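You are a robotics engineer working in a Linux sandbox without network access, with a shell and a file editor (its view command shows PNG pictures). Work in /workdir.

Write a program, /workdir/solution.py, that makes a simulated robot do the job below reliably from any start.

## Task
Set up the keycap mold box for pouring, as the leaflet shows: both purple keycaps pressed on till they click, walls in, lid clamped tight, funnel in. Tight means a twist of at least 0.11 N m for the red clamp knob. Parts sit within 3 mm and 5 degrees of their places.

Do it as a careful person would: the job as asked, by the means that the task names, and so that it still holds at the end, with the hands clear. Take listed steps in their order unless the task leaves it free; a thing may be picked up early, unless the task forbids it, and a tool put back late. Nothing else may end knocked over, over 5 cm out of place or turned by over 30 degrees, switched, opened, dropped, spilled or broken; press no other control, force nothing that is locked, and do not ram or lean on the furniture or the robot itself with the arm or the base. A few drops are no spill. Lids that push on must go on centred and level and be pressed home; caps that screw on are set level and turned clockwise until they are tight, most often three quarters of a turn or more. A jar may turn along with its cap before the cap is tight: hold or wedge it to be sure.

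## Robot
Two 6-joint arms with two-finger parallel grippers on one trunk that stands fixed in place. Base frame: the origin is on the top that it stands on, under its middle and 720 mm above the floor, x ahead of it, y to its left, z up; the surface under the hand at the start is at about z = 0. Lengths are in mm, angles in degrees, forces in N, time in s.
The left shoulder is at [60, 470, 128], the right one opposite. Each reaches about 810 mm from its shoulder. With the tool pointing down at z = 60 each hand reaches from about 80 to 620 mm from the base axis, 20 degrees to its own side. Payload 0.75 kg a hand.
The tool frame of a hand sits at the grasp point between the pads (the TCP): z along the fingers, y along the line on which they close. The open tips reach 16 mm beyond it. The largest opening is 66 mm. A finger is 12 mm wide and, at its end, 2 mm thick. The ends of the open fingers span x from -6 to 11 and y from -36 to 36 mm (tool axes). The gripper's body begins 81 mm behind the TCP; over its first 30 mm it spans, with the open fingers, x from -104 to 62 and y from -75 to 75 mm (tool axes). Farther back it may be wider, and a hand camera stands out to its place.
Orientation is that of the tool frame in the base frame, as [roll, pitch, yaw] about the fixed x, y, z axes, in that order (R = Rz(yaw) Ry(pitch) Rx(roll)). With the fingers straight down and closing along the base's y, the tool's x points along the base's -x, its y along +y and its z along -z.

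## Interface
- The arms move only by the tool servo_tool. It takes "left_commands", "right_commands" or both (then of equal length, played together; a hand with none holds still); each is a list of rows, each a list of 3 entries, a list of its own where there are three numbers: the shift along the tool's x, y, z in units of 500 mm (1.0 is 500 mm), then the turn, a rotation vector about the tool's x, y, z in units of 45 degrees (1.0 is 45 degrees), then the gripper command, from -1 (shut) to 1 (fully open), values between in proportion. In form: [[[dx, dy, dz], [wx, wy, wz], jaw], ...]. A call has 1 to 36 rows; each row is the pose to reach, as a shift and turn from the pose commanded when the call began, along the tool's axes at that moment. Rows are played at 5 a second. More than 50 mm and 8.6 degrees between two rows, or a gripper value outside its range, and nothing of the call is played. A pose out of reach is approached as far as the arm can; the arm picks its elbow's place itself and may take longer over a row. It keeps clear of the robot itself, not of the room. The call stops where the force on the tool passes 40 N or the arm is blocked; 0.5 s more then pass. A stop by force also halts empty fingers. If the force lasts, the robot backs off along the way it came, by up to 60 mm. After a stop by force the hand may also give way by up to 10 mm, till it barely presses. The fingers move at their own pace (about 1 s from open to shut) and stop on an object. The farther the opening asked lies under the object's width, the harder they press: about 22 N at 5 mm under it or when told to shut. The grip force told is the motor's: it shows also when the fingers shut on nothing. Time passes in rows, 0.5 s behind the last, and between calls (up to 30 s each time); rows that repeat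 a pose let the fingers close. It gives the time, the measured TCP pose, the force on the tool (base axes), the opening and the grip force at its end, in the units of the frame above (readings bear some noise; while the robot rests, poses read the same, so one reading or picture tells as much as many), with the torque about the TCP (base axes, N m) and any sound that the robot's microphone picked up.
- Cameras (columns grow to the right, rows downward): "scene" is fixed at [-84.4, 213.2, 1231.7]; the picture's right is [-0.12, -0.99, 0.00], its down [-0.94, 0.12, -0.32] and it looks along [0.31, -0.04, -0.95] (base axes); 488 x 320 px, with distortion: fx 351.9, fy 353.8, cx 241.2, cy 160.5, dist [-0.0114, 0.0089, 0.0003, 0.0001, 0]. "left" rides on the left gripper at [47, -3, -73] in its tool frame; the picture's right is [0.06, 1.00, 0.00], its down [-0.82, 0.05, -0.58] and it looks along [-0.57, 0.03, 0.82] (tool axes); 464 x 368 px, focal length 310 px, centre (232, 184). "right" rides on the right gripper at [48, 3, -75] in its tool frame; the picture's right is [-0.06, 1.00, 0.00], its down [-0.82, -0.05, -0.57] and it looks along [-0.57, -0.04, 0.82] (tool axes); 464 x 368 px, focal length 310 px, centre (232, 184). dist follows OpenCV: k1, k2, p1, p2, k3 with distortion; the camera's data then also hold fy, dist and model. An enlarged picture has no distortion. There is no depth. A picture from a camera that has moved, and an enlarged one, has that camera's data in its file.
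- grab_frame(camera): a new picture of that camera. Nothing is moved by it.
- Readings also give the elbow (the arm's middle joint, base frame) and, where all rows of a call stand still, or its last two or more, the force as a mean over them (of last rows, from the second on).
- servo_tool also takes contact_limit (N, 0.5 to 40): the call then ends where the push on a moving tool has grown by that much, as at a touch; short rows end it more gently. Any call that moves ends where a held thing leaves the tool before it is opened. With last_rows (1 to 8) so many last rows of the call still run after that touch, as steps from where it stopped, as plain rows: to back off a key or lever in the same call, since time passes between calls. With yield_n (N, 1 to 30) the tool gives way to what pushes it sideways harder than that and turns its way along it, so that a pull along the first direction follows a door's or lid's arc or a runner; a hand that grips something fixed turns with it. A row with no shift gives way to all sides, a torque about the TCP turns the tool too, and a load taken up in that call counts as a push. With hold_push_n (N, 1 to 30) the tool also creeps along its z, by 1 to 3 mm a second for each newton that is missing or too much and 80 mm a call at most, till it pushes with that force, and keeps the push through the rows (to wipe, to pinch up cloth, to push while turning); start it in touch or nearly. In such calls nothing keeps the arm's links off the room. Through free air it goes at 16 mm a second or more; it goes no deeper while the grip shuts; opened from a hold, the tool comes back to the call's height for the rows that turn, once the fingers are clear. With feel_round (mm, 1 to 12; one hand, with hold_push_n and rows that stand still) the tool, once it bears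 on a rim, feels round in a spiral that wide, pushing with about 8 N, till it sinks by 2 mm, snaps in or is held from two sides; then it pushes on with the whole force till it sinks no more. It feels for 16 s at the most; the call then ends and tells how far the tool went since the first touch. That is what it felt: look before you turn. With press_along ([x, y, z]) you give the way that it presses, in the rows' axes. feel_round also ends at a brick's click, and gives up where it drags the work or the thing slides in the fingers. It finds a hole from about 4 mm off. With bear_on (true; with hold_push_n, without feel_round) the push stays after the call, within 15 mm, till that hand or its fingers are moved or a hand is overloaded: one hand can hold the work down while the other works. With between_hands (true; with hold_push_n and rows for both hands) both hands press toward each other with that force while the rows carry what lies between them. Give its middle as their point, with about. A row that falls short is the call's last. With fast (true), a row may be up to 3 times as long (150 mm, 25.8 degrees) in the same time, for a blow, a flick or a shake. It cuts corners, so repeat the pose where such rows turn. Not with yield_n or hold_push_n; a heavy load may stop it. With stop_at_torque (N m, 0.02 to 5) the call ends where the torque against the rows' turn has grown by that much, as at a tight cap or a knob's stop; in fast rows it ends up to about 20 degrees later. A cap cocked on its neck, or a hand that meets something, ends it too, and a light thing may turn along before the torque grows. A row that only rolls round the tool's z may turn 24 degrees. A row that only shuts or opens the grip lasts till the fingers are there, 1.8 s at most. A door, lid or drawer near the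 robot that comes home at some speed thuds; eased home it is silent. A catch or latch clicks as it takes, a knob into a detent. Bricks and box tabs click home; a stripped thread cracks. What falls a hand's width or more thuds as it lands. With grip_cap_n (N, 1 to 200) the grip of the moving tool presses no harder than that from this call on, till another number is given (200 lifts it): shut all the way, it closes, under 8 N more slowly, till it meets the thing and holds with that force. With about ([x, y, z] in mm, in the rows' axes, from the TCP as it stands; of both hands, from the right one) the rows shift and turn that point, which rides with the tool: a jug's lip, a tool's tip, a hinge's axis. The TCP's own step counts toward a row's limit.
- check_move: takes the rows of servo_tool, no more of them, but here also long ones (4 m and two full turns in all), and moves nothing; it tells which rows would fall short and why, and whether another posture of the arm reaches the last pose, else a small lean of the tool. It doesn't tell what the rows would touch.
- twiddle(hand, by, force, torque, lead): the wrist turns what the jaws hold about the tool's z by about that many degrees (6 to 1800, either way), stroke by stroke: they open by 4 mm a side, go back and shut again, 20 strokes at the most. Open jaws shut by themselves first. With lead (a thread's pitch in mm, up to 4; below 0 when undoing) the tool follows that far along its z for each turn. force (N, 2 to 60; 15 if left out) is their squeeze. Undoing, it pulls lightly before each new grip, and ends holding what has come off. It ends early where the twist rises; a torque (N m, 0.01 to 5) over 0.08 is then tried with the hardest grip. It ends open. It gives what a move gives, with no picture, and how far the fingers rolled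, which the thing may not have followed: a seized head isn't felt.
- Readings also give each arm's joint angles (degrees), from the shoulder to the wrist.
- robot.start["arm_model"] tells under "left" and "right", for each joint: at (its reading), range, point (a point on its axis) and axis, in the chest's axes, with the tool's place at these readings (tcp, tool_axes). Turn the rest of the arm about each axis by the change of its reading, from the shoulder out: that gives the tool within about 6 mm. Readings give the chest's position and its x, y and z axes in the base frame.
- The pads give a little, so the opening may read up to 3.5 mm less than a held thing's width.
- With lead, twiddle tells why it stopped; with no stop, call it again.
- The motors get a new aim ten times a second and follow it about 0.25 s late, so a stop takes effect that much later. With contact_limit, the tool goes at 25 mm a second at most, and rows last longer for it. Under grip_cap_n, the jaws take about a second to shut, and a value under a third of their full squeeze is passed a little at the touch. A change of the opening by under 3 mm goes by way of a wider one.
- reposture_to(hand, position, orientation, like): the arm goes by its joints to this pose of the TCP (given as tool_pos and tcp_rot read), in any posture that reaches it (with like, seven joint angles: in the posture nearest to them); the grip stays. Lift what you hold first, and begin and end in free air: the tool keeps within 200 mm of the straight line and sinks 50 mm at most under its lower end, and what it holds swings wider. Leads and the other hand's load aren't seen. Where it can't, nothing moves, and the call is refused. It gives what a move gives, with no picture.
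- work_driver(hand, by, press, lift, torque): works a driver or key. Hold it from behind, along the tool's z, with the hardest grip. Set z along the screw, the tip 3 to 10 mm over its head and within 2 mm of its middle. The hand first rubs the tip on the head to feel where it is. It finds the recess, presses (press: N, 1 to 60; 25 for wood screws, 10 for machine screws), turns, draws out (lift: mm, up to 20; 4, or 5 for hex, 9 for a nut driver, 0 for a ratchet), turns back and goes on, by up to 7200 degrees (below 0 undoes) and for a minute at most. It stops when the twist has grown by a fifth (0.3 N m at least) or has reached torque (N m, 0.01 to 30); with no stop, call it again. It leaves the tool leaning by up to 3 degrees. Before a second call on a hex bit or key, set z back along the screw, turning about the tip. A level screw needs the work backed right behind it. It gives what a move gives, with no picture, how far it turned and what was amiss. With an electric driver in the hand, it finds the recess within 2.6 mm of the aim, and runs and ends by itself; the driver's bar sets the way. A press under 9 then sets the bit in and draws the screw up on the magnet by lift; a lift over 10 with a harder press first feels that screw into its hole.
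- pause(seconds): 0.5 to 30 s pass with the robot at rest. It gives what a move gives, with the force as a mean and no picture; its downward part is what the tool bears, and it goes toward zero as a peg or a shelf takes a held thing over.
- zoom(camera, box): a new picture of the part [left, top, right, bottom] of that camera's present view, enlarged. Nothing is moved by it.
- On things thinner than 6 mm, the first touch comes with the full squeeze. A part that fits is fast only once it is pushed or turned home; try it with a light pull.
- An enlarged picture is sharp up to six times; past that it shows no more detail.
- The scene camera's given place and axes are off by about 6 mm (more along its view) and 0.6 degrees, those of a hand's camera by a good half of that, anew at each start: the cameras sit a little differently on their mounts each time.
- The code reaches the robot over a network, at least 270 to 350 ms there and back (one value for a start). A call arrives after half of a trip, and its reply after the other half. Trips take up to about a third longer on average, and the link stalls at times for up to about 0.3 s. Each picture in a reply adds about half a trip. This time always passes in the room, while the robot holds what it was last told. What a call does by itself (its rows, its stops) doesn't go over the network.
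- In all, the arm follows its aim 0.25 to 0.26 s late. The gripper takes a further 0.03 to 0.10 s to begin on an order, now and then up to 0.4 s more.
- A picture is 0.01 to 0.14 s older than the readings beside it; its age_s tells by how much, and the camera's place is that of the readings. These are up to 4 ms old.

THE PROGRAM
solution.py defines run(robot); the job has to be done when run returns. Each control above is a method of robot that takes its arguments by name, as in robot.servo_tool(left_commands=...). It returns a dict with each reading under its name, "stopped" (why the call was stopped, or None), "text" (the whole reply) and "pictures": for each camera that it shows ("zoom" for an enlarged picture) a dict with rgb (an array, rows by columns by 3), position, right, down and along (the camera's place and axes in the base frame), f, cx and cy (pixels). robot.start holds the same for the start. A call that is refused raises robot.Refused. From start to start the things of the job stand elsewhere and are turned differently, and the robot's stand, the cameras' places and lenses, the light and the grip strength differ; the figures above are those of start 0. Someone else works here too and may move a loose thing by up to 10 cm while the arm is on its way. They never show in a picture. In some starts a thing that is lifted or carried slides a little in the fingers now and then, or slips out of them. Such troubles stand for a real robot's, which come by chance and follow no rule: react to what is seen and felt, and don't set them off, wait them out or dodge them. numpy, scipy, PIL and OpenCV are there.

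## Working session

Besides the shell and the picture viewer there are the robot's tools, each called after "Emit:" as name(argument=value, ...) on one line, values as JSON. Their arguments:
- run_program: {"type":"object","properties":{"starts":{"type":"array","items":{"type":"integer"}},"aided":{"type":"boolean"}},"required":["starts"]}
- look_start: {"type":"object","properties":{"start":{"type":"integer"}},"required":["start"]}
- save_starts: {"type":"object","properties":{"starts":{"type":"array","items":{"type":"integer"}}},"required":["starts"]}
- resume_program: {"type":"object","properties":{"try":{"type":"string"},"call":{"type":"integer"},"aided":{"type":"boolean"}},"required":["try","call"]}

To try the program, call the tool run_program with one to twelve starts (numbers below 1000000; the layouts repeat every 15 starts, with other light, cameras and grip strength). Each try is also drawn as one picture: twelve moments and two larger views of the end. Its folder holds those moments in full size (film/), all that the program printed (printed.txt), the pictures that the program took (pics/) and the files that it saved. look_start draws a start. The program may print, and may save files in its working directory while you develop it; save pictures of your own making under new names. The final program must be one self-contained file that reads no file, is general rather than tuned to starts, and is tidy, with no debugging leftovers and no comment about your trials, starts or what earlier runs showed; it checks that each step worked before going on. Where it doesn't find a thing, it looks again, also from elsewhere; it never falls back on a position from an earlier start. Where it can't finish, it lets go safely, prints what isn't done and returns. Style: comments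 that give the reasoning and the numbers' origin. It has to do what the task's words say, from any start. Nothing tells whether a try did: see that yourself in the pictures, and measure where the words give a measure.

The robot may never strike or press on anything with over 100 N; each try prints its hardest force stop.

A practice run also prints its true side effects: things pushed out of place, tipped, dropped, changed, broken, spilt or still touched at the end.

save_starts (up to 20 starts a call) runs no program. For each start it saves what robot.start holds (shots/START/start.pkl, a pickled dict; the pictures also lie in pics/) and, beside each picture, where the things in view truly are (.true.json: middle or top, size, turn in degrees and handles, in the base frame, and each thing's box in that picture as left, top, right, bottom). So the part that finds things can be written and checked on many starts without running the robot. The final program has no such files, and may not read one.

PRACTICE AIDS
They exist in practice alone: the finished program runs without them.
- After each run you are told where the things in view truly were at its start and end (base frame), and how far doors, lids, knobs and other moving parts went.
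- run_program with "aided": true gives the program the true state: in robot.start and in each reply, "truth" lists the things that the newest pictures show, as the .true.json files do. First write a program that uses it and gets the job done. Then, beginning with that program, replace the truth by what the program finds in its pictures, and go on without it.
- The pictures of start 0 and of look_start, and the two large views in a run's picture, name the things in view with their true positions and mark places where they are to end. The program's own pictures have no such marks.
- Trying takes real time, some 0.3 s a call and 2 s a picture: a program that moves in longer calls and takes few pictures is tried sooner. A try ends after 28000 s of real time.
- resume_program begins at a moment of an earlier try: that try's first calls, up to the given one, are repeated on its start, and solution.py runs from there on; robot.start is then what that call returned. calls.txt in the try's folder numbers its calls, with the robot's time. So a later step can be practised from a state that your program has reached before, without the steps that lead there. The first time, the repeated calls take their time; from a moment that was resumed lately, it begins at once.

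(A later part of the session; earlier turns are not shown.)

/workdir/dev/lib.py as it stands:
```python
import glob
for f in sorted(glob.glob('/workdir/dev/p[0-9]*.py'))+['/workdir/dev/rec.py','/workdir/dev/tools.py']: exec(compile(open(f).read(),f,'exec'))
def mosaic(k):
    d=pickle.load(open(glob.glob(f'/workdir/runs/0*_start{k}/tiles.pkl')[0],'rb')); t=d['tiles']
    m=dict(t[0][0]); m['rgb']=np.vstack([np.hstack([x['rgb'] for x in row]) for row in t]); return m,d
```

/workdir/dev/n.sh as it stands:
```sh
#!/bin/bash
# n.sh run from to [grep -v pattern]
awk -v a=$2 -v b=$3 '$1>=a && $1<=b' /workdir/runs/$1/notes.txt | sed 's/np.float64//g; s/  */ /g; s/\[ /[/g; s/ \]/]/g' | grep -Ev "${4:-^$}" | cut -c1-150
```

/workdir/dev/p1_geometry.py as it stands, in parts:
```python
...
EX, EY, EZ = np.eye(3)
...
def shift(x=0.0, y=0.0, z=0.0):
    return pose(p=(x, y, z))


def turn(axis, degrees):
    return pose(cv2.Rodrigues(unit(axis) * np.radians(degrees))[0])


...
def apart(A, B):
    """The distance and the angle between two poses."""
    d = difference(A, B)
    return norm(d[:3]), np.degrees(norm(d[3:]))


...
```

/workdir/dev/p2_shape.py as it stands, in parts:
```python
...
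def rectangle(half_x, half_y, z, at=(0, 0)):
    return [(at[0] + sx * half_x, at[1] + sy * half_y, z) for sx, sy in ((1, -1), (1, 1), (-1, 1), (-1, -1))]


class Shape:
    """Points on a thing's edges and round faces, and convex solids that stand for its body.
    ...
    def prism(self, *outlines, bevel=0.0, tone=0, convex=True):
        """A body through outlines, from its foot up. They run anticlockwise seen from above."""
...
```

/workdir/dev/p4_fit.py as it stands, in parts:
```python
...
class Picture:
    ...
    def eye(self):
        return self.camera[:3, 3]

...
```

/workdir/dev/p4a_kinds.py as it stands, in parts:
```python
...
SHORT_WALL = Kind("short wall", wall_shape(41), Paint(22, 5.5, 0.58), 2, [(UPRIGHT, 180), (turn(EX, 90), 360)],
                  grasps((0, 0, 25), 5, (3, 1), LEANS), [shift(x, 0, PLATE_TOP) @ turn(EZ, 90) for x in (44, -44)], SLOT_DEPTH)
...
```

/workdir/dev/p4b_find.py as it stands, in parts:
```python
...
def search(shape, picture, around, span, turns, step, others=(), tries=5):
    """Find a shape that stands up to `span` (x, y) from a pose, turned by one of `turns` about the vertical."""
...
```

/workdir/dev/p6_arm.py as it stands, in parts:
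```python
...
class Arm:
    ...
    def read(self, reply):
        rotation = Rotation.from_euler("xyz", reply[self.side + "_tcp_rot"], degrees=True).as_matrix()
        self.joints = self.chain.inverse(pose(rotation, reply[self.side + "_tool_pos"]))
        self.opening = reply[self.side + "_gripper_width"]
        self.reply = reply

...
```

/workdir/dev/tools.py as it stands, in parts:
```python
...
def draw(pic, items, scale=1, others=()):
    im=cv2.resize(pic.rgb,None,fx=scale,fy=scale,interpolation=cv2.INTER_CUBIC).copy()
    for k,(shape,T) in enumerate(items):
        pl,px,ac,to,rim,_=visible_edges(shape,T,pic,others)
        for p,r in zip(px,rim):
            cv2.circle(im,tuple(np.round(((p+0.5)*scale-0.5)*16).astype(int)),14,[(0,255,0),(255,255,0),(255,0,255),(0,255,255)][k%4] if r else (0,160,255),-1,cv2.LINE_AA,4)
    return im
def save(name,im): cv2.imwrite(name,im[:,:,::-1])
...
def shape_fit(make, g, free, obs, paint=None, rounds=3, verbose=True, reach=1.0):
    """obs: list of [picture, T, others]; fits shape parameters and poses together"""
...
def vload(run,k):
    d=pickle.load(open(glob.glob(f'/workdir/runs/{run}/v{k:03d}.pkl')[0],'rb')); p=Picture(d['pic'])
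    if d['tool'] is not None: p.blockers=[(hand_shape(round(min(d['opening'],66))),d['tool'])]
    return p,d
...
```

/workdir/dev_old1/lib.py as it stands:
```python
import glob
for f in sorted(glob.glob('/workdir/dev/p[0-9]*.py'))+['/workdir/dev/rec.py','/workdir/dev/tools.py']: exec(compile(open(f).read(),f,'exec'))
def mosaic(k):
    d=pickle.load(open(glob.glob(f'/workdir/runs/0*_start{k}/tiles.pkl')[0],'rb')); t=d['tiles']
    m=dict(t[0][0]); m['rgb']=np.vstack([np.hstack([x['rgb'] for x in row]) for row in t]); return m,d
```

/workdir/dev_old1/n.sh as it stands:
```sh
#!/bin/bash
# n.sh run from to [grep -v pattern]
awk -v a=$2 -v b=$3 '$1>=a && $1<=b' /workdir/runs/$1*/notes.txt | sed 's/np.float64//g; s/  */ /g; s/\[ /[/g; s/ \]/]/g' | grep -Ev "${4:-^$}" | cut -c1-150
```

```bash
cd /workdir; grep -n "TROUBLE\|HEARD\|=====" runs/026_start1010/notes.txt | cut -c1-120 | tail -20; n=$(grep "===== knob" runs/026_start1010/notes.txt | tail -1 | cut -d' ' -f1); dev/n.sh 026_start1010 $n 600 "short [0-9]|  free|  level|leaning" | cut -c1-170 | head -90
```

```text
40:45 ===== keycap
88:72 HEARD snap
95:78 ===== keycap
136:103 HEARD snap
143:109 ===== long wall
225:168 ===== long wall
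286:213 ===== short wall
343:258 ===== short wall
402:304 ===== lid
454:344 ===== knob
506:379 ===== knob
590:432 TROUBLE the knob doesn't get into its place
661:499 TROUBLE the mold is not to be seen
685:524 TROUBLE the mold is not to be seen
709:549 TROUBLE the mold is not to be seen
733:574 TROUBLE the mold is not to be seen
757:599 TROUBLE the mold is not to be seen
781:624 TROUBLE the mold is not to be seen
804:649 TROUBLE the mold is not to be seen
379 located 0.78 440 [0.93 -0.76 0.04 0. -0.74 -0.02] free 0.87 [4.57 -0.42 -0.98 -0.38 -4.74 0.08]
379 v097 located 0.87
379 in place 0.96 244 [1.01 -0.52 8.05 0.66 0.58 -0.]
379 v098 after
379 ===== knob
381 v099 knob [(0.8)]
382 v100 knob [(0.96)]
382 free 0.98 251 [-0.15 0.01 0.06 0.05 1.02 -0.08] tilt 10.37 z 4.3
382 level 0.0 0.55 [2.58 -0.22 -4.2 7.1 -7.51 88.02] z 0.04
382 level 7.0 0.88 [0.72 -0.12 2.73 7.33 -7.38 91.16] z 6.97
382 free 0.99 250 [-0.5 -0.47 0.42 0.23 5.35 0.11] tilt 10.01 z 4.3
382 level 0.0 0.57 [2.21 -0.72 -3.7 3.33 -3.77 79.21] z 0.18
382 level 7.0 0.87 [0.33 -0.59 3.07 3.63 -3.61 87.18] z 6.96
382 earlier 0.97 10.63 new 0.97 10.78
386 free 0.98 249 [-0.17 0.09 -0.34 0.72 2.58 -0.56] tilt 13.37 z 3.4
386 level 0.0 0.43 [1.64 -0.2 -3.72 8.55 -8.39 89.22] z 0.01
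386 level 7.0 0.88 [0.78 -0.01 3.19 7.95 -8.64 83.47] z 6.93
386 v101 close 0.98
386 pick knob left 0.6 score 0.98 lean 13.34 tilt 13.34 height 0.07 [0.65 -0.23 -0.78 0.79 2.54 -0.78]
386 TRUE [396.0, 162.0, 9.0] 47.0 12 est-true [3.74 0.83 0.99]
392 at [-0.56 0. -1.28 0.12 -0.05 0.12]
393 grip 25.0 24.7 [-0.46 0.1 -0.97 0.11 -0.15 0.11]
396 in hand 0.83 245 [0.19 0.04 0.02 -0.06 -0.17 0.06] opening 25.0
396 slid? 0.83 245 [0.19 0.04 0.02 -0.06 -0.17 0.06]
396 v102 held 0.83
396 TRUE rel [-26.58 253.77 70.] yaw 145.0 tilt 12 base [142.0, 170.0, 37.0] -98.0 6 est rel [26.58 -253.56 24.42]
398 in hand 0.79 244 [0. -0.03 0.06 -0.01 -0.02 -0.01] opening 25.0
398 slid? 0.83 244 [0.09 -0.03 -0.09 -0.01 -0.04 -0.01]
398 v103 held 0.79
398 TRUE rel [70. -2.28 96.] yaw 142.0 tilt 12 base [142.0, 170.0, 37.0] -98.0 6 est rel [-68.1 -6.36 97.69]
398 located 0.73 460 [-0. 0.78 0.33 -0.14 0.43 0.08] free 0.82 [2.7 -2.01 -0.72 -1.96 -2.65 -0.6]
398 v104 located 0.82
404 in hand 0.79 244 [-0.01 -0.01 0.02 -0.01 -0.03 -0.01] opening 25.0
404 slid? 0.81 244 [0.08 -0. -0.12 -0.01 -0.04 -0.01]
404 v105 held 0.79
404 TRUE rel [67.45 -5.67 75.] yaw 142.0 tilt 14 base [142.0, 170.0, 37.0] -98.0 6 est rel [-67.83 0.4 76.44]
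404 located 0.55 381 [-0.11 -0.09 1.46 0.27 0.26 0.] free 0.85 [5.01 2.05 4.65 2.39 -7.24 1.11]
404 v106 located 0.85
404 lined up [2.43 15.4]
410 in hand 0.78 244 [-0.01 0.01 0.01 -0.01 -0.02 -0.01] opening 25.0
410 slid? 0.79 244 [0.07 0.01 -0.09 -0.01 -0.04 -0.01]
410 v107 held 0.78
410 TRUE rel [70.83 -8.22 75.] yaw 144.0 tilt 21 base [142.0, 170.0, 37.0] -98.0 6 est rel [-68.92 -0.15 77.91]
410 located 0.57 381 [0.92 0.57 0.01 0.04 -0.02 0.21] free 0.83 [5.24 -1.28 1.68 -1.33 -6.24 -0.44]
410 v108 located 0.83
410 lined up [2.16 17.26]
416 in hand 0.87 244 [-0.04 0.01 0.03 -0. -0.02 -0.] opening 25.0
416 slid? 0.87 244 [0.02 0.01 -0.04 -0. -0.03 -0.]
416 v109 held 0.87
416 TRUE rel [69.13 -10.48 73.] yaw 145.0 tilt 27 base [142.0, 170.0, 37.0] -98.0 6 est rel [-67.64 0.41 77.01]
416 located 0.59 458 [7.13 -1.45 -0.6 -0.09 -0.5 0.2] free 0.83 [-0.61 -0.28 4.93 -1.3 -6.87 -0.49]
416 v110 located 0.83
416 lined up [0.79 15.17]
417 down 10.0 0.0 False [0.08 11.68] [-1.8, -1.1, 7.8]
418 down 8.0 0.0 True [0.31 11.38] [-1.9, 0.8, 10.2]
418 TRUE rel [69.84 -8.36 70.] yaw 145.0 tilt 28 base [142.0, 170.0, 37.0] -98.0 6 est rel [-68.04 -1.15 72.22]
419 down 8.0 2.5 False [1.89 6.95] [0.5, 0.7, 5.1]
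419 TRUE rel [68.3 -4.54 67.] yaw 145.0 tilt 28 base [142.0, 170.0, 37.0] -98.0 6 est rel [-66.89 -2.28 67.8]
420 down 6.0 0.0 False [1.84 6.9] [-1.7, 1.2, 9.4]
421 down 4.0 0.0 True [1.77 6.89] [-2.2, 3.1, 11.8]
421 TRUE rel [68.3 -4.54 67.] yaw 145.0 tilt 28 base [142.0, 170.0, 37.0] -98.0 6 est rel [-67.29 -2.4 67.74]
422 down 2.0 0.0 True [1.78 6.7] [-4.0, 5.0, 16.8]
422 TRUE rel [69.29 -4.4 67.] yaw 145.0 tilt 28 base [142.0, 170.0, 37.0] -98.0 6 est rel [-67.59 -2.54 67.55]
428 located 0.49 541 [-0.92 -0.31 0.23 -0.35 -0.03 -0.17] free 0.68 [-18.14 2.62 0.43 0.25 4.79 0.27]
428 v111 located 0.49
430 located 0.43 780 [-6.16 0.7 -0.44 -0.01 -0.18 -0.77] free 0.62 [-2.45 0.08 8.28 -0.03 7.58 0.3]
430 v112 located 0.43
432 located 0.27 832 [-114.86 -133.46 0.09 22.12 -1.67 -32.57] free 0.35 [-3.55 -1.01 -1.62 -20.95 8.06 -15.09]
432 v113 located 0.27
432 TROUBLE the knob doesn't get into its place
434 located 0.45 773 [-6.02 0.68 -0.47 0.23 -0.12 -0.8] free 0.64 [-2.27 0.38 8.57 -0.22 7.22 0.34]
434 v114 located 0.45
436 located 0.3 845 [-126.63 -132.58 -0.23 25.27 -2.07 -37.34] free 0.34 
436 v115 located 0.30
446 v116 where lost
448 v117 knob [(0.88)]
449 v118 knob [(0.9)]
449 free 1.0 244 [1.27 -0.13 -2.67 -0.2 -0.27 0.01] tilt 8.6 z 64.24
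449 level 68.0 0.65 [-1.93 -0.05 1.04 6.45 6.58 -89.17] z 67.95
449 free 0.99 245 [-0.87 -1.98 -2.86 -0.44 -2.76 0.21] tilt 8.5 z 64.19
449 level 68.0 0.64 [-4.01 -1.9 0.88 4.26 4.75 -90.2] z 67.94
449 earlier 0.99 8.5 new 1.0 8.6
453 free 0.98 248 [-0.03 0.23 -0.54 0.56 0.85 -0.29] tilt 7.75 z 63.7
453 level 68.0 0.68 [-4.1 0.36 3.76 7.28 6.31 -95.14] z 67.99
453 v119 close 0.98
453 pick knob left 1.6 score 0.98 lean 7.75 tilt 7.75 height 62.47 [0.25 0.04 -0.55 0.56 0.85 -0.29]
453 TRUE [130.0, 103.0, 70.0] 44.0 6 est-true [2.63 1.33 0.54]
459 at [0.98 -1.04 -1.11 -0.04 0.09 -0.22]
460 grip 25.0 25.3 [0.27 -0.65 -1.31 -0.05 0.09 -0.22]
463 in hand 0.83 242 [-0.2 0.07 1.09 0.18 0.22 0.06] opening 25.2
```

```bash
cd /workdir; grep -n "TROUBLE\|HEARD [tp]\|STOP.*held" runs/026_start100[346]/notes.txt | cut -c1-150 | head -30; n=$(grep "HEARD\|STOP" runs/026_start1003/notes.txt | grep -v snap | head -1 | cut -d' ' -f1); dev/n.sh 026_start1003 $((n-8)) $((n+25)) "short [0-9]" | cut -c1-170 | head -50
```

```text
runs/026_start1003/notes.txt:429:311 STOP stopped in row 15 (left hand): the held thing left the tool; the commanded pose is now the measured one
runs/026_start1003/notes.txt:430:311 TROUBLE the left arm was stopped on its way (stopped in row 15 (left hand): the held thing left the tool; the com
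runs/026_start1003/notes.txt:467:336 TROUBLE no grasp takes the short wall to its place
runs/026_start1003/notes.txt:495:345 TROUBLE no grasp takes the short wall to its place
runs/026_start1003/notes.txt:523:354 TROUBLE no grasp takes the short wall to its place
runs/026_start1003/notes.txt:551:363 TROUBLE no grasp takes the short wall to its place
runs/026_start1003/notes.txt:579:372 TROUBLE no grasp takes the short wall to its place
runs/026_start1003/notes.txt:607:381 TROUBLE no grasp takes the short wall to its place
runs/026_start1003/notes.txt:635:390 TROUBLE no grasp takes the short wall to its place
runs/026_start1004/notes.txt:53:48 TROUBLE the keycap isn't where it was
runs/026_start1004/notes.txt:148:126 TROUBLE something is in the left hand's way
runs/026_start1006/notes.txt:129:116 STOP stopped in row 5 (left hand): the held thing left the tool; the commanded pose is now the measured one
runs/026_start1006/notes.txt:130:116 TROUBLE the left arm was stopped on its way (stopped in row 5 (left hand): the held thing left the tool; the comm
runs/026_start1006/notes.txt:156:151 HEARD thud
runs/026_start1006/notes.txt:157:151 STOP stopped in row 5 (left hand): the held thing left the tool; the commanded pose is now the measured one
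runs/026_start1006/notes.txt:158:151 TROUBLE the left arm was stopped on its way (stopped in row 5 (left hand): the held thing left the tool; the comm
306 at [0.56 -0.08 0.22 0.03 -0.1 -0.]
307 grip 3.9 27.8 [0.95 -0.08 0.22 0.02 -0.1 -0.1]
310 in hand 0.93 234 [-0.13 0.06 -0.46 -0.1 -0.18 -0.08] opening 3.9
310 v084 held 0.93
310 TRUE rel [-125.16 198.66 81.] yaw -5.0 tilt 1 base [148.0, 135.0, 37.0] -85.0 6 est rel [124.94 -203.71 59.08]
311 STOP stopped in row 15 (left hand): the held thing left the tool; the commanded pose is now the measured one
311 TROUBLE the left arm was stopped on its way (stopped in row 15 (left hand): the held thing left the tool; the commanded pose is now the measured o
315 located 0.88 2530 [0.77 1.45 -0.28 1.04 0.31 -0.07] free 0.89 
315 v085 located 0.88
315 in place 0.0 172 [-0.05 0.05 2.46 -0.07 -0.11 -0.01]
315 v086 after
317 located 0.82 1581 [-1.22 -1.44 0.3 -0.73 -0.25 -0.03] free 0.83 
317 v087 located 0.82
317 in place 0.26 90 [-0.09 -0.04 -0.49 0.11 -0.21 0.16]
317 v088 after
327 v089 where lost
329 v090 short wall [(0.79)]
330 v091 short wall [(0.84)]
330 free 0.96 116 [0.01 -0.04 -0.38 -1.71 -0.48 0.] tilt 85.81 z 7.13
330 level 7.0 0.91 [0.01 0.06 1.73 2.25 0.97 -0.04] z 9.23
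330 leaning 0.94 [-0. 0.06 2. 4.79 1.71 -0.03] tilt 92.65
330 free 0.98 116 [-1.35 0.06 1.15 -3.68 -0.4 0.38] tilt 86.51 z 7.27
330 level 7.0 0.91 [-1.36 0.14 3.11 -0.38 0.83 0.38] z 9.23
330 leaning 0.95 [-1.36 0.14 3.37 2.21 1.57 0.4] tilt 92.7
330 earlier 0.91 90.02 new 0.91 90.02
332 v092 short wall [(0.73)]
333 v093 short wall [(0.8)]
333 free 0.92 224 [0. 0. -0. 0.01 0. 0.] tilt 89.29 z 5.84
333 level 7.0 0.66 [1.92 1.81 2.86 -0.18 -1.36 0.86] z 8.7
333 leaning 0.62 [2.43 2.25 3.47 0.25 -1.66 0.86] tilt 89.71
333 free 0.88 226 [-3.05 -4.7 -3.17 1.13 2.3 -1.41] tilt 91.94 z 6.06
333 level 7.0 0.79 [-1.48 -1.99 -0.24 0.09 -0.03 0.19] z 8.99
333 leaning 0.7 [-0.82 -1.32 1.41 2.01 0.02 0.21] tilt 91.88
333 earlier 0.79 90.09 new 0.92 89.29
335 v094 short wall [(0.72)]
336 v095 short wall [(0.76)]
336 free 0.87 252 [-0.03 0.03 0.04 0.02 0.03 0.01] tilt 87.45 z 8.01
336 level 7.0 0.66 [-0.55 -0.02 1.71 -3.01 0.66 -0.76] z 9.68
336 leaning 0.74 [-1.09 1.13 1.54 0.22 0.81 0.05] tilt 86.95
336 free 0.46 252 [3.45 0.55 1.35 2.23 -2.12 1.27] tilt 88.06 z 7.19
336 level 7.0 0.66 [5.17 2.22 3.85 -0.13 -1.47 0.99] z 9.69
336 leaning 0.74 [4.71 3.28 3.56 3.12 -1.4 1.73] tilt 86.98
336 earlier 0.66 89.98 new 0.87 87.45
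336 TROUBLE no grasp takes the short wall to its place
```

```bash
cd /workdir; cat dev/sheet.py; python3 dev/sheet.py 026_start1010 97 104 106 108 110 111; grep -h "located" runs/02[456]*/notes.txt | grep -v " v[0-9]" | python3 -c "
import sys,re
n=0;k=[]
for l in sys.stdin:
    n+=1
    m=re.search(r'located ([\d.]+) (\d+) \[.*?\] free ([\d.]+) \[(.*)\]',l)
    if m and float(m.group(3))>max(float(m.group(1))+0.08,0.7): k.append(l.strip())
print(n,len(k)); print('\n'.join(x[:150] for x in k))"
```

```text
import sys,cv2,glob,numpy as np
run=glob.glob('/workdir/runs/'+sys.argv[1])[0]; cols=3; ims=[]
for a in sys.argv[2:]:
    if a.startswith('c'): cols=int(a[1:]); continue
    lo,hi=(a.split('-')+[a])[:2]
    for k in range(int(lo),int(hi)+1):
        im=cv2.imread(f'{run}/v{k:03d}.jpg')
        if im is not None: ims.append(im)
w=min(696,1500//cols); h=w*368//464; ims=[cv2.resize(i,(w,h),interpolation=cv2.INTER_AREA) for i in ims]
while len(ims)%cols: ims.append(ims[0]*0)
cv2.imwrite('/workdir/pics/sheet.png',np.vstack([np.hstack(ims[i:i+cols]) for i in range(0,len(ims),cols)]))
1252 21
456   located 0.81 495 [-0.4  -1.67  0.47 -1.47  0.52  0.11] free 0.9 [ 0.67  1.93 -0.93  1.78 -0.84 -0.1 ]
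439   located 0.77 335 [-0.19  0.19  0.21 -0.13 -0.13  0.04] free 0.87 [ 0.55 -3.5   0.43 -4.08 -0.8  -0.08]
445   located 0.74 333 [ 0.45  0.2  -0.15  0.32  0.01  0.05] free 0.89 [ 0.36 -3.7   0.43 -4.41 -0.56 -0.15]
451   located 0.63 365 [ 0.82 -3.52 -0.11 -0.83 -0.32 -0.1 ] free 0.81 [ 0.32 -0.87  1.44 -3.66 -1.19  0.07]
465   located 0.69 321 [-1.71  6.02 -0.07  1.79  0.35 -0.67] free 0.79 [ 1.36 -3.64 -6.81  1.14 -0.5   0.47]
467   located 0.62 1176 [-1.76  2.43  2.43  0.14  0.65  0.04] free 0.76 [-1.81  1.76  3.83  1.97  2.14 -0.18]
469   located 0.57 1085 [-1.09  0.03 -1.7   0.58  0.13 -0.23] free 0.86 [ 1.2   5.49 -0.45  6.4  -0.5   0.4 ]
128   located 0.83 408 [-0.05  0.28  0.3  -0.08  0.15 -0.1 ] free 0.92 [ 0.79  0.   -1.42 -0.14 -0.82 -0.11]
584   located 0.77 352 [ 0.86 -0.46 -1.32  0.6  -0.64 -0.61] free 0.92 [-0.76  1.16  1.06  1.9   0.67  0.59]
861   located 0.85 274 [-1.69  0.38  0.56  0.24 -0.24  0.15] free 0.96 [ 1.01 -0.65 -0.21 -0.57  1.75 -0.42]
805   located 0.83 284 [-2.38  0.34  0.15  0.13 -0.08  0.48] free 0.95 [ 0.74 -0.42  0.23 -0.42  1.92 -0.34]
453   located 0.77 253 [-0.13  0.1   0.02  0.    0.09  0.11] free 0.86 [-1.69  0.19  0.44  0.03  2.13 -0.14]
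379   located 0.78 440 [ 0.93 -0.76  0.04  0.   -0.74 -0.02] free 0.87 [ 4.57 -0.42 -0.98 -0.38 -4.74  0.08]
398   located 0.73 460 [-0.    0.78  0.33 -0.14  0.43  0.08] free 0.82 [ 2.7  -2.01 -0.72 -1.96 -2.65 -0.6 ]
404   located 0.55 381 [-0.11 -0.09  1.46  0.27  0.26  0.  ] free 0.85 [ 5.01  2.05  4.65  2.39 -7.24  1.11]
410   located 0.57 381 [ 0.92  0.57  0.01  0.04 -0.02  0.21] free 0.83 [ 5.24 -1.28  1.68 -1.33 -6.24 -0.44]
416   located 0.59 458 [ 7.13 -1.45 -0.6  -0.09 -0.5   0.2 ] free 0.83 [-0.61 -0.28  4.93 -1.3  -6.87 -0.49]
477   located 0.6 512 [-0.58 -0.32  0.09  0.05 -0.06  0.01] free 0.71 [ 3.02 -0.33  3.35 -0.48 -5.18  0.02]
502   located 0.52 263 [ 1.97 -2.33 -0.2  -1.16 -7.6  -0.58] free 0.78 [0.12 2.81 0.03 2.84 4.39 2.31]
527   located 0.45 372 [ -0.03  -2.16   0.01  -2.42 -13.51  -1.97] free 0.74 [-0.28  0.75 -1.25  2.7  11.36  3.4 ]
470   located 0.83 393 [-0.15 -0.19  0.03  0.09 -0.16  0.06] free 0.93 [ 0.39 -0.23  0.49 -0.32 -0.64  0.06]
```

View /workdir/pics/sheet.png

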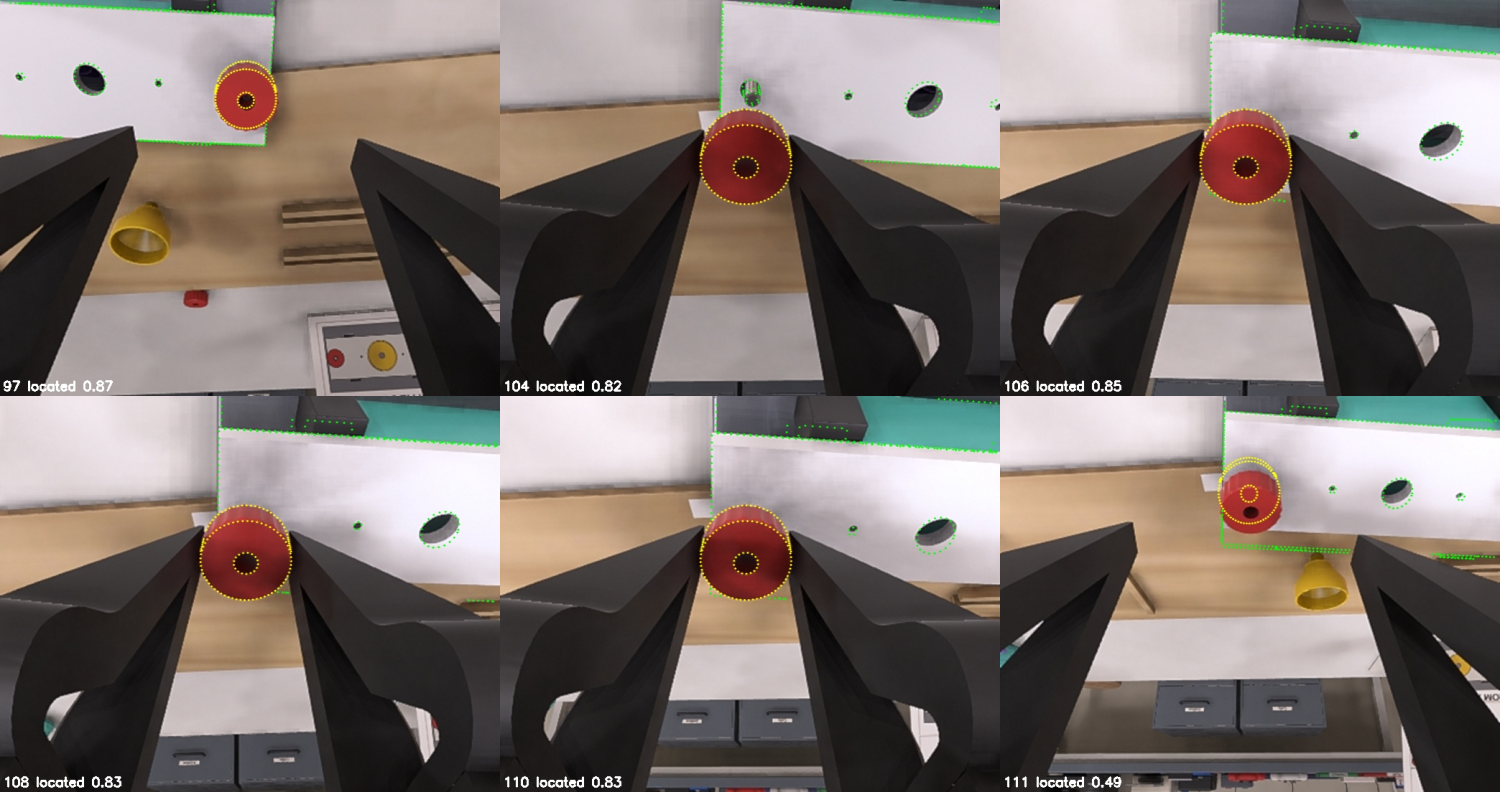

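```bash
cd /workdir; python3 - <<'E'
import pickle,cv2,numpy as np
ims=[]
for run,k in (('026_start1003',91),('026_start1003',93),('026_start1003',95),('026_start1003',89)):
    d=pickle.load(open(f'runs/{run}/v{k:03d}.pkl','rb')); im=d['pic']['rgb'][:,:,::-1]
    ims.append(cv2.resize(im,None,fx=1.6,fy=1.6,interpolation=cv2.INTER_CUBIC))
cv2.imwrite('pics/sheet.png',np.vstack([np.hstack(ims[:2]),np.hstack(ims[2:])]))
E
cat dev/p4_fit.py | sed -n 95,194p
```

```text
Edges = collections.namedtuple("Edges", "places pixels across tones rim grazed")


def visible_edges(shape, T, picture, others=(), plain=False):
    """The shape's edge points that the picture shows, with their pixels and the outward way across them.

    On a thing of one plain colour, an edge with more of the thing behind it counts as an inner one.
    """
    eye = apply(inv(T), picture.eye)
    places, tangents, outs, tones, rim, grazed = shape.outline(eye)
    keep = picture.shows(apply(T, places), others=others)
    keep[keep] = ~shape.hides(places[keep] + 0.05 * outs[keep], eye)
    places, tangents, outs, tones, rim, grazed = (column[keep] for column in (places, tangents, outs, tones, rim, grazed))
    if plain:
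        rim = rim & ~shape.hides(2 * (places + 0.6 * outs) - eye, eye)
    pixels = picture.project(apply(T, places))
    along = unit(picture.project(apply(T, places + 0.1 * tangents)) - pixels)
    across = np.c_[-along[:, 1], along[:, 0]]
    outward = picture.project(apply(T, places + 0.1 * outs)) - pixels
    across *= np.where(np.sum(across * outward, 1) < 0, -1, 1)[:, None]
    return Edges(places, pixels, across, tones, rim, grazed)


def edge_candidates(picture, edges, reach, paint, count=4):
    """The clearest steps of colour on a line across each edge point: offsets (px) and merits."""
    _, pixels, across, tones, rim, grazed = edges
    reach = int(np.ceil(reach)) + 1
    offsets = np.arange(-reach - 1, reach + 2)
    along = np.c_[-across[:, 1], across[:, 0]]
    line = pixels[:, None] + offsets[None, :, None] * across[:, None]
    colours = sum(picture.colours(line + k * along[:, None]) for k in (-1.2, 0, 1.2)) / 3
    change = (colours[:, 2:] - colours[:, :-2]) / 2
    strength = np.linalg.norm(change, axis=2)
    # Steps are judged against the local brightness, so that black on dark grey counts too.
    contrast = strength / (25 + colours[:, 1:-1].mean(2))
    merit = np.clip((contrast - 0.012) / 0.08, 0, 1) ** 0.7
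    merit *= np.where(change.sum(2) * tones[:, None] > 0, 0.15, 1.0)
    if paint is not None:
        # On the outline of a coloured part its colour has to end; a shadow's edge is no good. But
        # the parts are glossy: at a grazing angle a face mirrors the bench and loses its colour.
        own = np.pad(paint_score(colours, paint), ((0, 0), (2, 2)), "edge")
        inside, outside = own[:, :-6], own[:, 6:]
        ends = np.maximum(2 * (inside - outside), 0.5 * grazed[:, None] * (1 - outside))
        merit *= np.clip(np.where(rim[:, None], ends, 0.6 * np.maximum(inside, outside)), 0.05, 1)
    left, middle, right = strength[:, :-2], strength[:, 1:-1], strength[:, 2:]
    merit = np.where((middle > left) & (middle >= right), merit[:, 1:-1], 0)
    exact = offsets[2:-2] + 0.5 * (left - right) / np.minimum(left - 2 * middle + right, -1e-6)
    best = np.argsort(-merit, axis=1)[:, :count]
    merit = np.take_along_axis(merit, best, 1)
    return np.where(merit > 0, np.take_along_axis(exact, best, 1), 1e3), merit


Fit = collections.namedtuple("Fit", "pose score count weight")


def best_of(fits):
    """The best fit. Of two that score alike, the one that explains more edges is the likelier."""
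    return max(fits, key=lambda found: found.score * found.count ** 0.25)


def fit(shape, start, picture, reach, spread=(30, 30, 30, 20, 20, 20), paint=None, others=()):
    """Move a shape from `start` till its edges lie on those of the picture.

    reach is how far off (mm) the edges may be at first. `spread` (mm and degrees, outer axes)
    tells how far the pose may be from `start`. The score is the share of edge points that found
    their edge, and `weight` is the inverse covariance of the pose.
    """
    T = start.copy()
    stiffness = np.diag(1 / np.r_[spread[:3], np.radians(spread[3:])] ** 2)
    scale = picture.scale(T[:3, 3])
    # An edge is found to about a pixel, but in an enlarged picture the shape's own errors show.
    tolerance = np.clip(shape.rough * scale, 1.3, 12 * shape.rough)
    last = max(2.5, tolerance)
    stages = [reach * scale * 0.55 ** k for k in range(12) if reach * scale * 0.55 ** k > last]
    for pixel_reach in np.minimum(stages + [last, last], 80):
        edges = visible_edges(shape, T, picture, others, paint is not None)
        places, pixels, across = edges[:3]
        if len(places) < 12:
            return Fit(T, 0.0, len(places), stiffness)
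        offsets, merit = edge_candidates(picture, edges, pixel_reach, paint)
        # Neighbouring points err alike, so eight count as one. Inner edges are rounded and
        # shaded, so they count less than the outline.
        trust = np.where(edges.rim, 1.0, 0.4) / 8
        for sigma in np.array([0.6, 0.5, 0.4, 0.3]) * pixel_reach:
            points = apply(T, places)
            now = picture.project(points)
            miss = offsets - np.sum((now - pixels) * across, 1)[:, None]
            belief = merit * np.exp(-0.5 * (miss / sigma) ** 2)
            belief /= belief.sum(1, keepdims=True) + 0.15
            depth = (points - picture.eye) @ picture.camera[:3, 2]
            flat = np.sum((now - picture.centre) * across, 1)
            slope = np.c_[picture.f * across, -flat] / depth[:, None] @ picture.camera[:3, :3].T
            J = np.c_[slope, np.cross(points - T[:3, 3], slope)]
            weight = stiffness + J.T @ (J * (trust * belief.sum(1))[:, None]) / sigma ** 2
            pull = stiffness @ difference(start, T) + J.T @ (trust * np.sum(belief * miss, 1)) / sigma ** 2
            T = nudge(T, np.linalg.solve(weight, pull))
    hits = np.any((np.abs(miss) < tolerance) & (merit > 0.15), axis=1)
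    return Fit(T, float(trust @ hits / trust.sum()), len(places), weight)
```

View /workdir/pics/sheet.png

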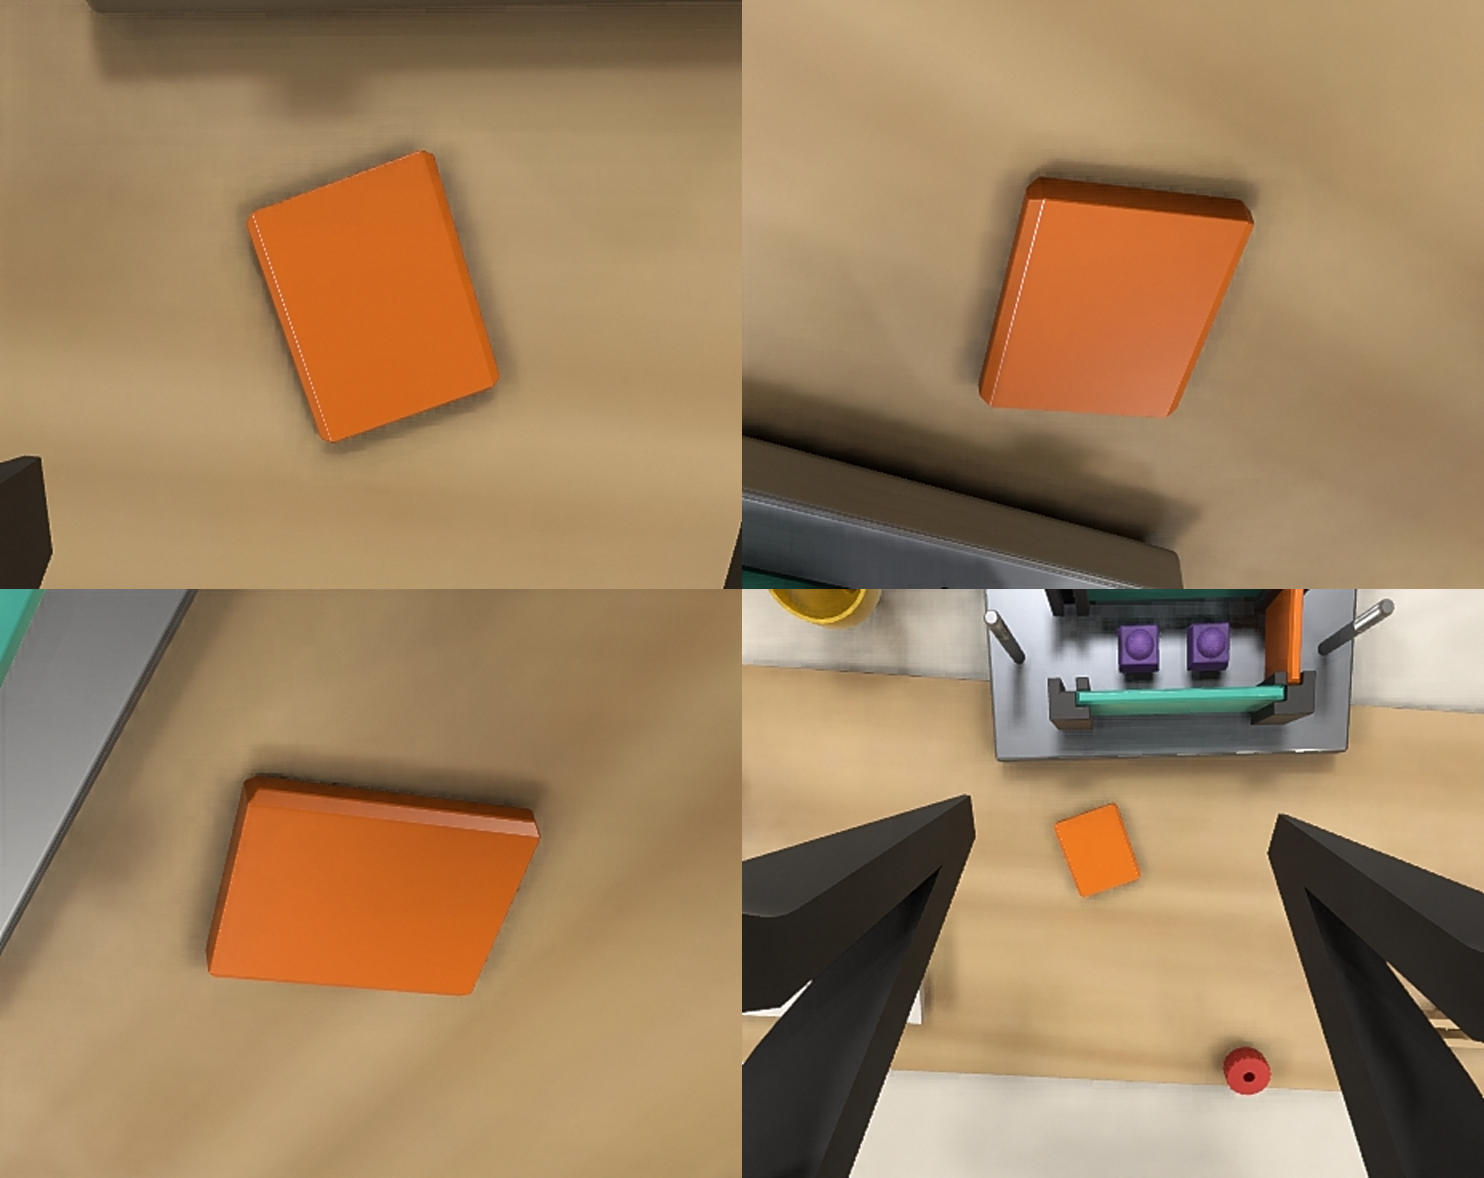

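```bash
cd /workdir/dev; cat > t44.py <<'E'
exec(open('/workdir/dev/lib.py').read())
def make(L,h,a,b,c,d,e,f):
    s=Shape(0.6,least=20)
    s.prism(rectangle(L/2-d,2.5-e,0),rectangle(L/2,2.5,f),rectangle(L/2,2.5,h-c),rectangle(L/2-a,2.5-b,h)); return s
obs=[]
for k in (91,93,95):
    p,d=vload('026_start1003',k); T=d['items'][0]
    if obs:  # keep the same way up
        F=shift(z=34)@turn(EX,180); T=min([T@a@b for a in (np.eye(4),F) for b in (np.eye(4),turn(EZ,180))],key=lambda X:apart(X,obs[0][1])[1])
    obs.append([p,T,[],T.copy(),np.array([5,5,5,5,5,5.])])
g=shape_fit(make,dict(L=41,h=34,a=1.2,b=1.2,c=1.5,d=1.2,e=1.2,f=1.5),list('Labcdef'),obs,SHORT_WALL.paint,rounds=6,reach=0.8)
save('/workdir/pics/sheet.png',np.hstack([draw(o[0],[(make(**g),o[1])],3)[250:850,380:1050] for o in obs]))
E
python3 t44.py
```

```text
[1.0, 0.98, 0.94] rms 0.25 {'L': 41.15, 'a': 1.17, 'b': 1.22, 'c': 1.53, 'd': 1.21, 'e': 1.14, 'f': 1.59}
[1.0, 0.98, 0.94] rms 0.25 {'L': 41.17, 'a': 1.17, 'b': 1.21, 'c': 1.53, 'd': 1.21, 'e': 1.13, 'f': 1.6}
[1.0, 0.98, 0.94] rms 0.26 {'L': 41.17, 'a': 1.16, 'b': 1.21, 'c': 1.53, 'd': 1.22, 'e': 1.12, 'f': 1.61}
[1.0, 0.98, 0.94] rms 0.26 {'L': 41.17, 'a': 1.16, 'b': 1.21, 'c': 1.53, 'd': 1.21, 'e': 1.12, 'f': 1.61}
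[1.0, 0.98, 0.94] rms 0.26 {'L': 41.17, 'a': 1.16, 'b': 1.21, 'c': 1.53, 'd': 1.21, 'e': 1.12, 'f': 1.61}
[1.0, 0.98, 0.94] rms 0.26 {'L': 41.17, 'a': 1.16, 'b': 1.21, 'c': 1.53, 'd': 1.22, 'e': 1.12, 'f': 1.61}
sd {'L': 0.08, 'a': 0.1, 'b': 0.11, 'c': 0.07, 'd': 0.08, 'e': 0.05, 'f': 0.04}
```

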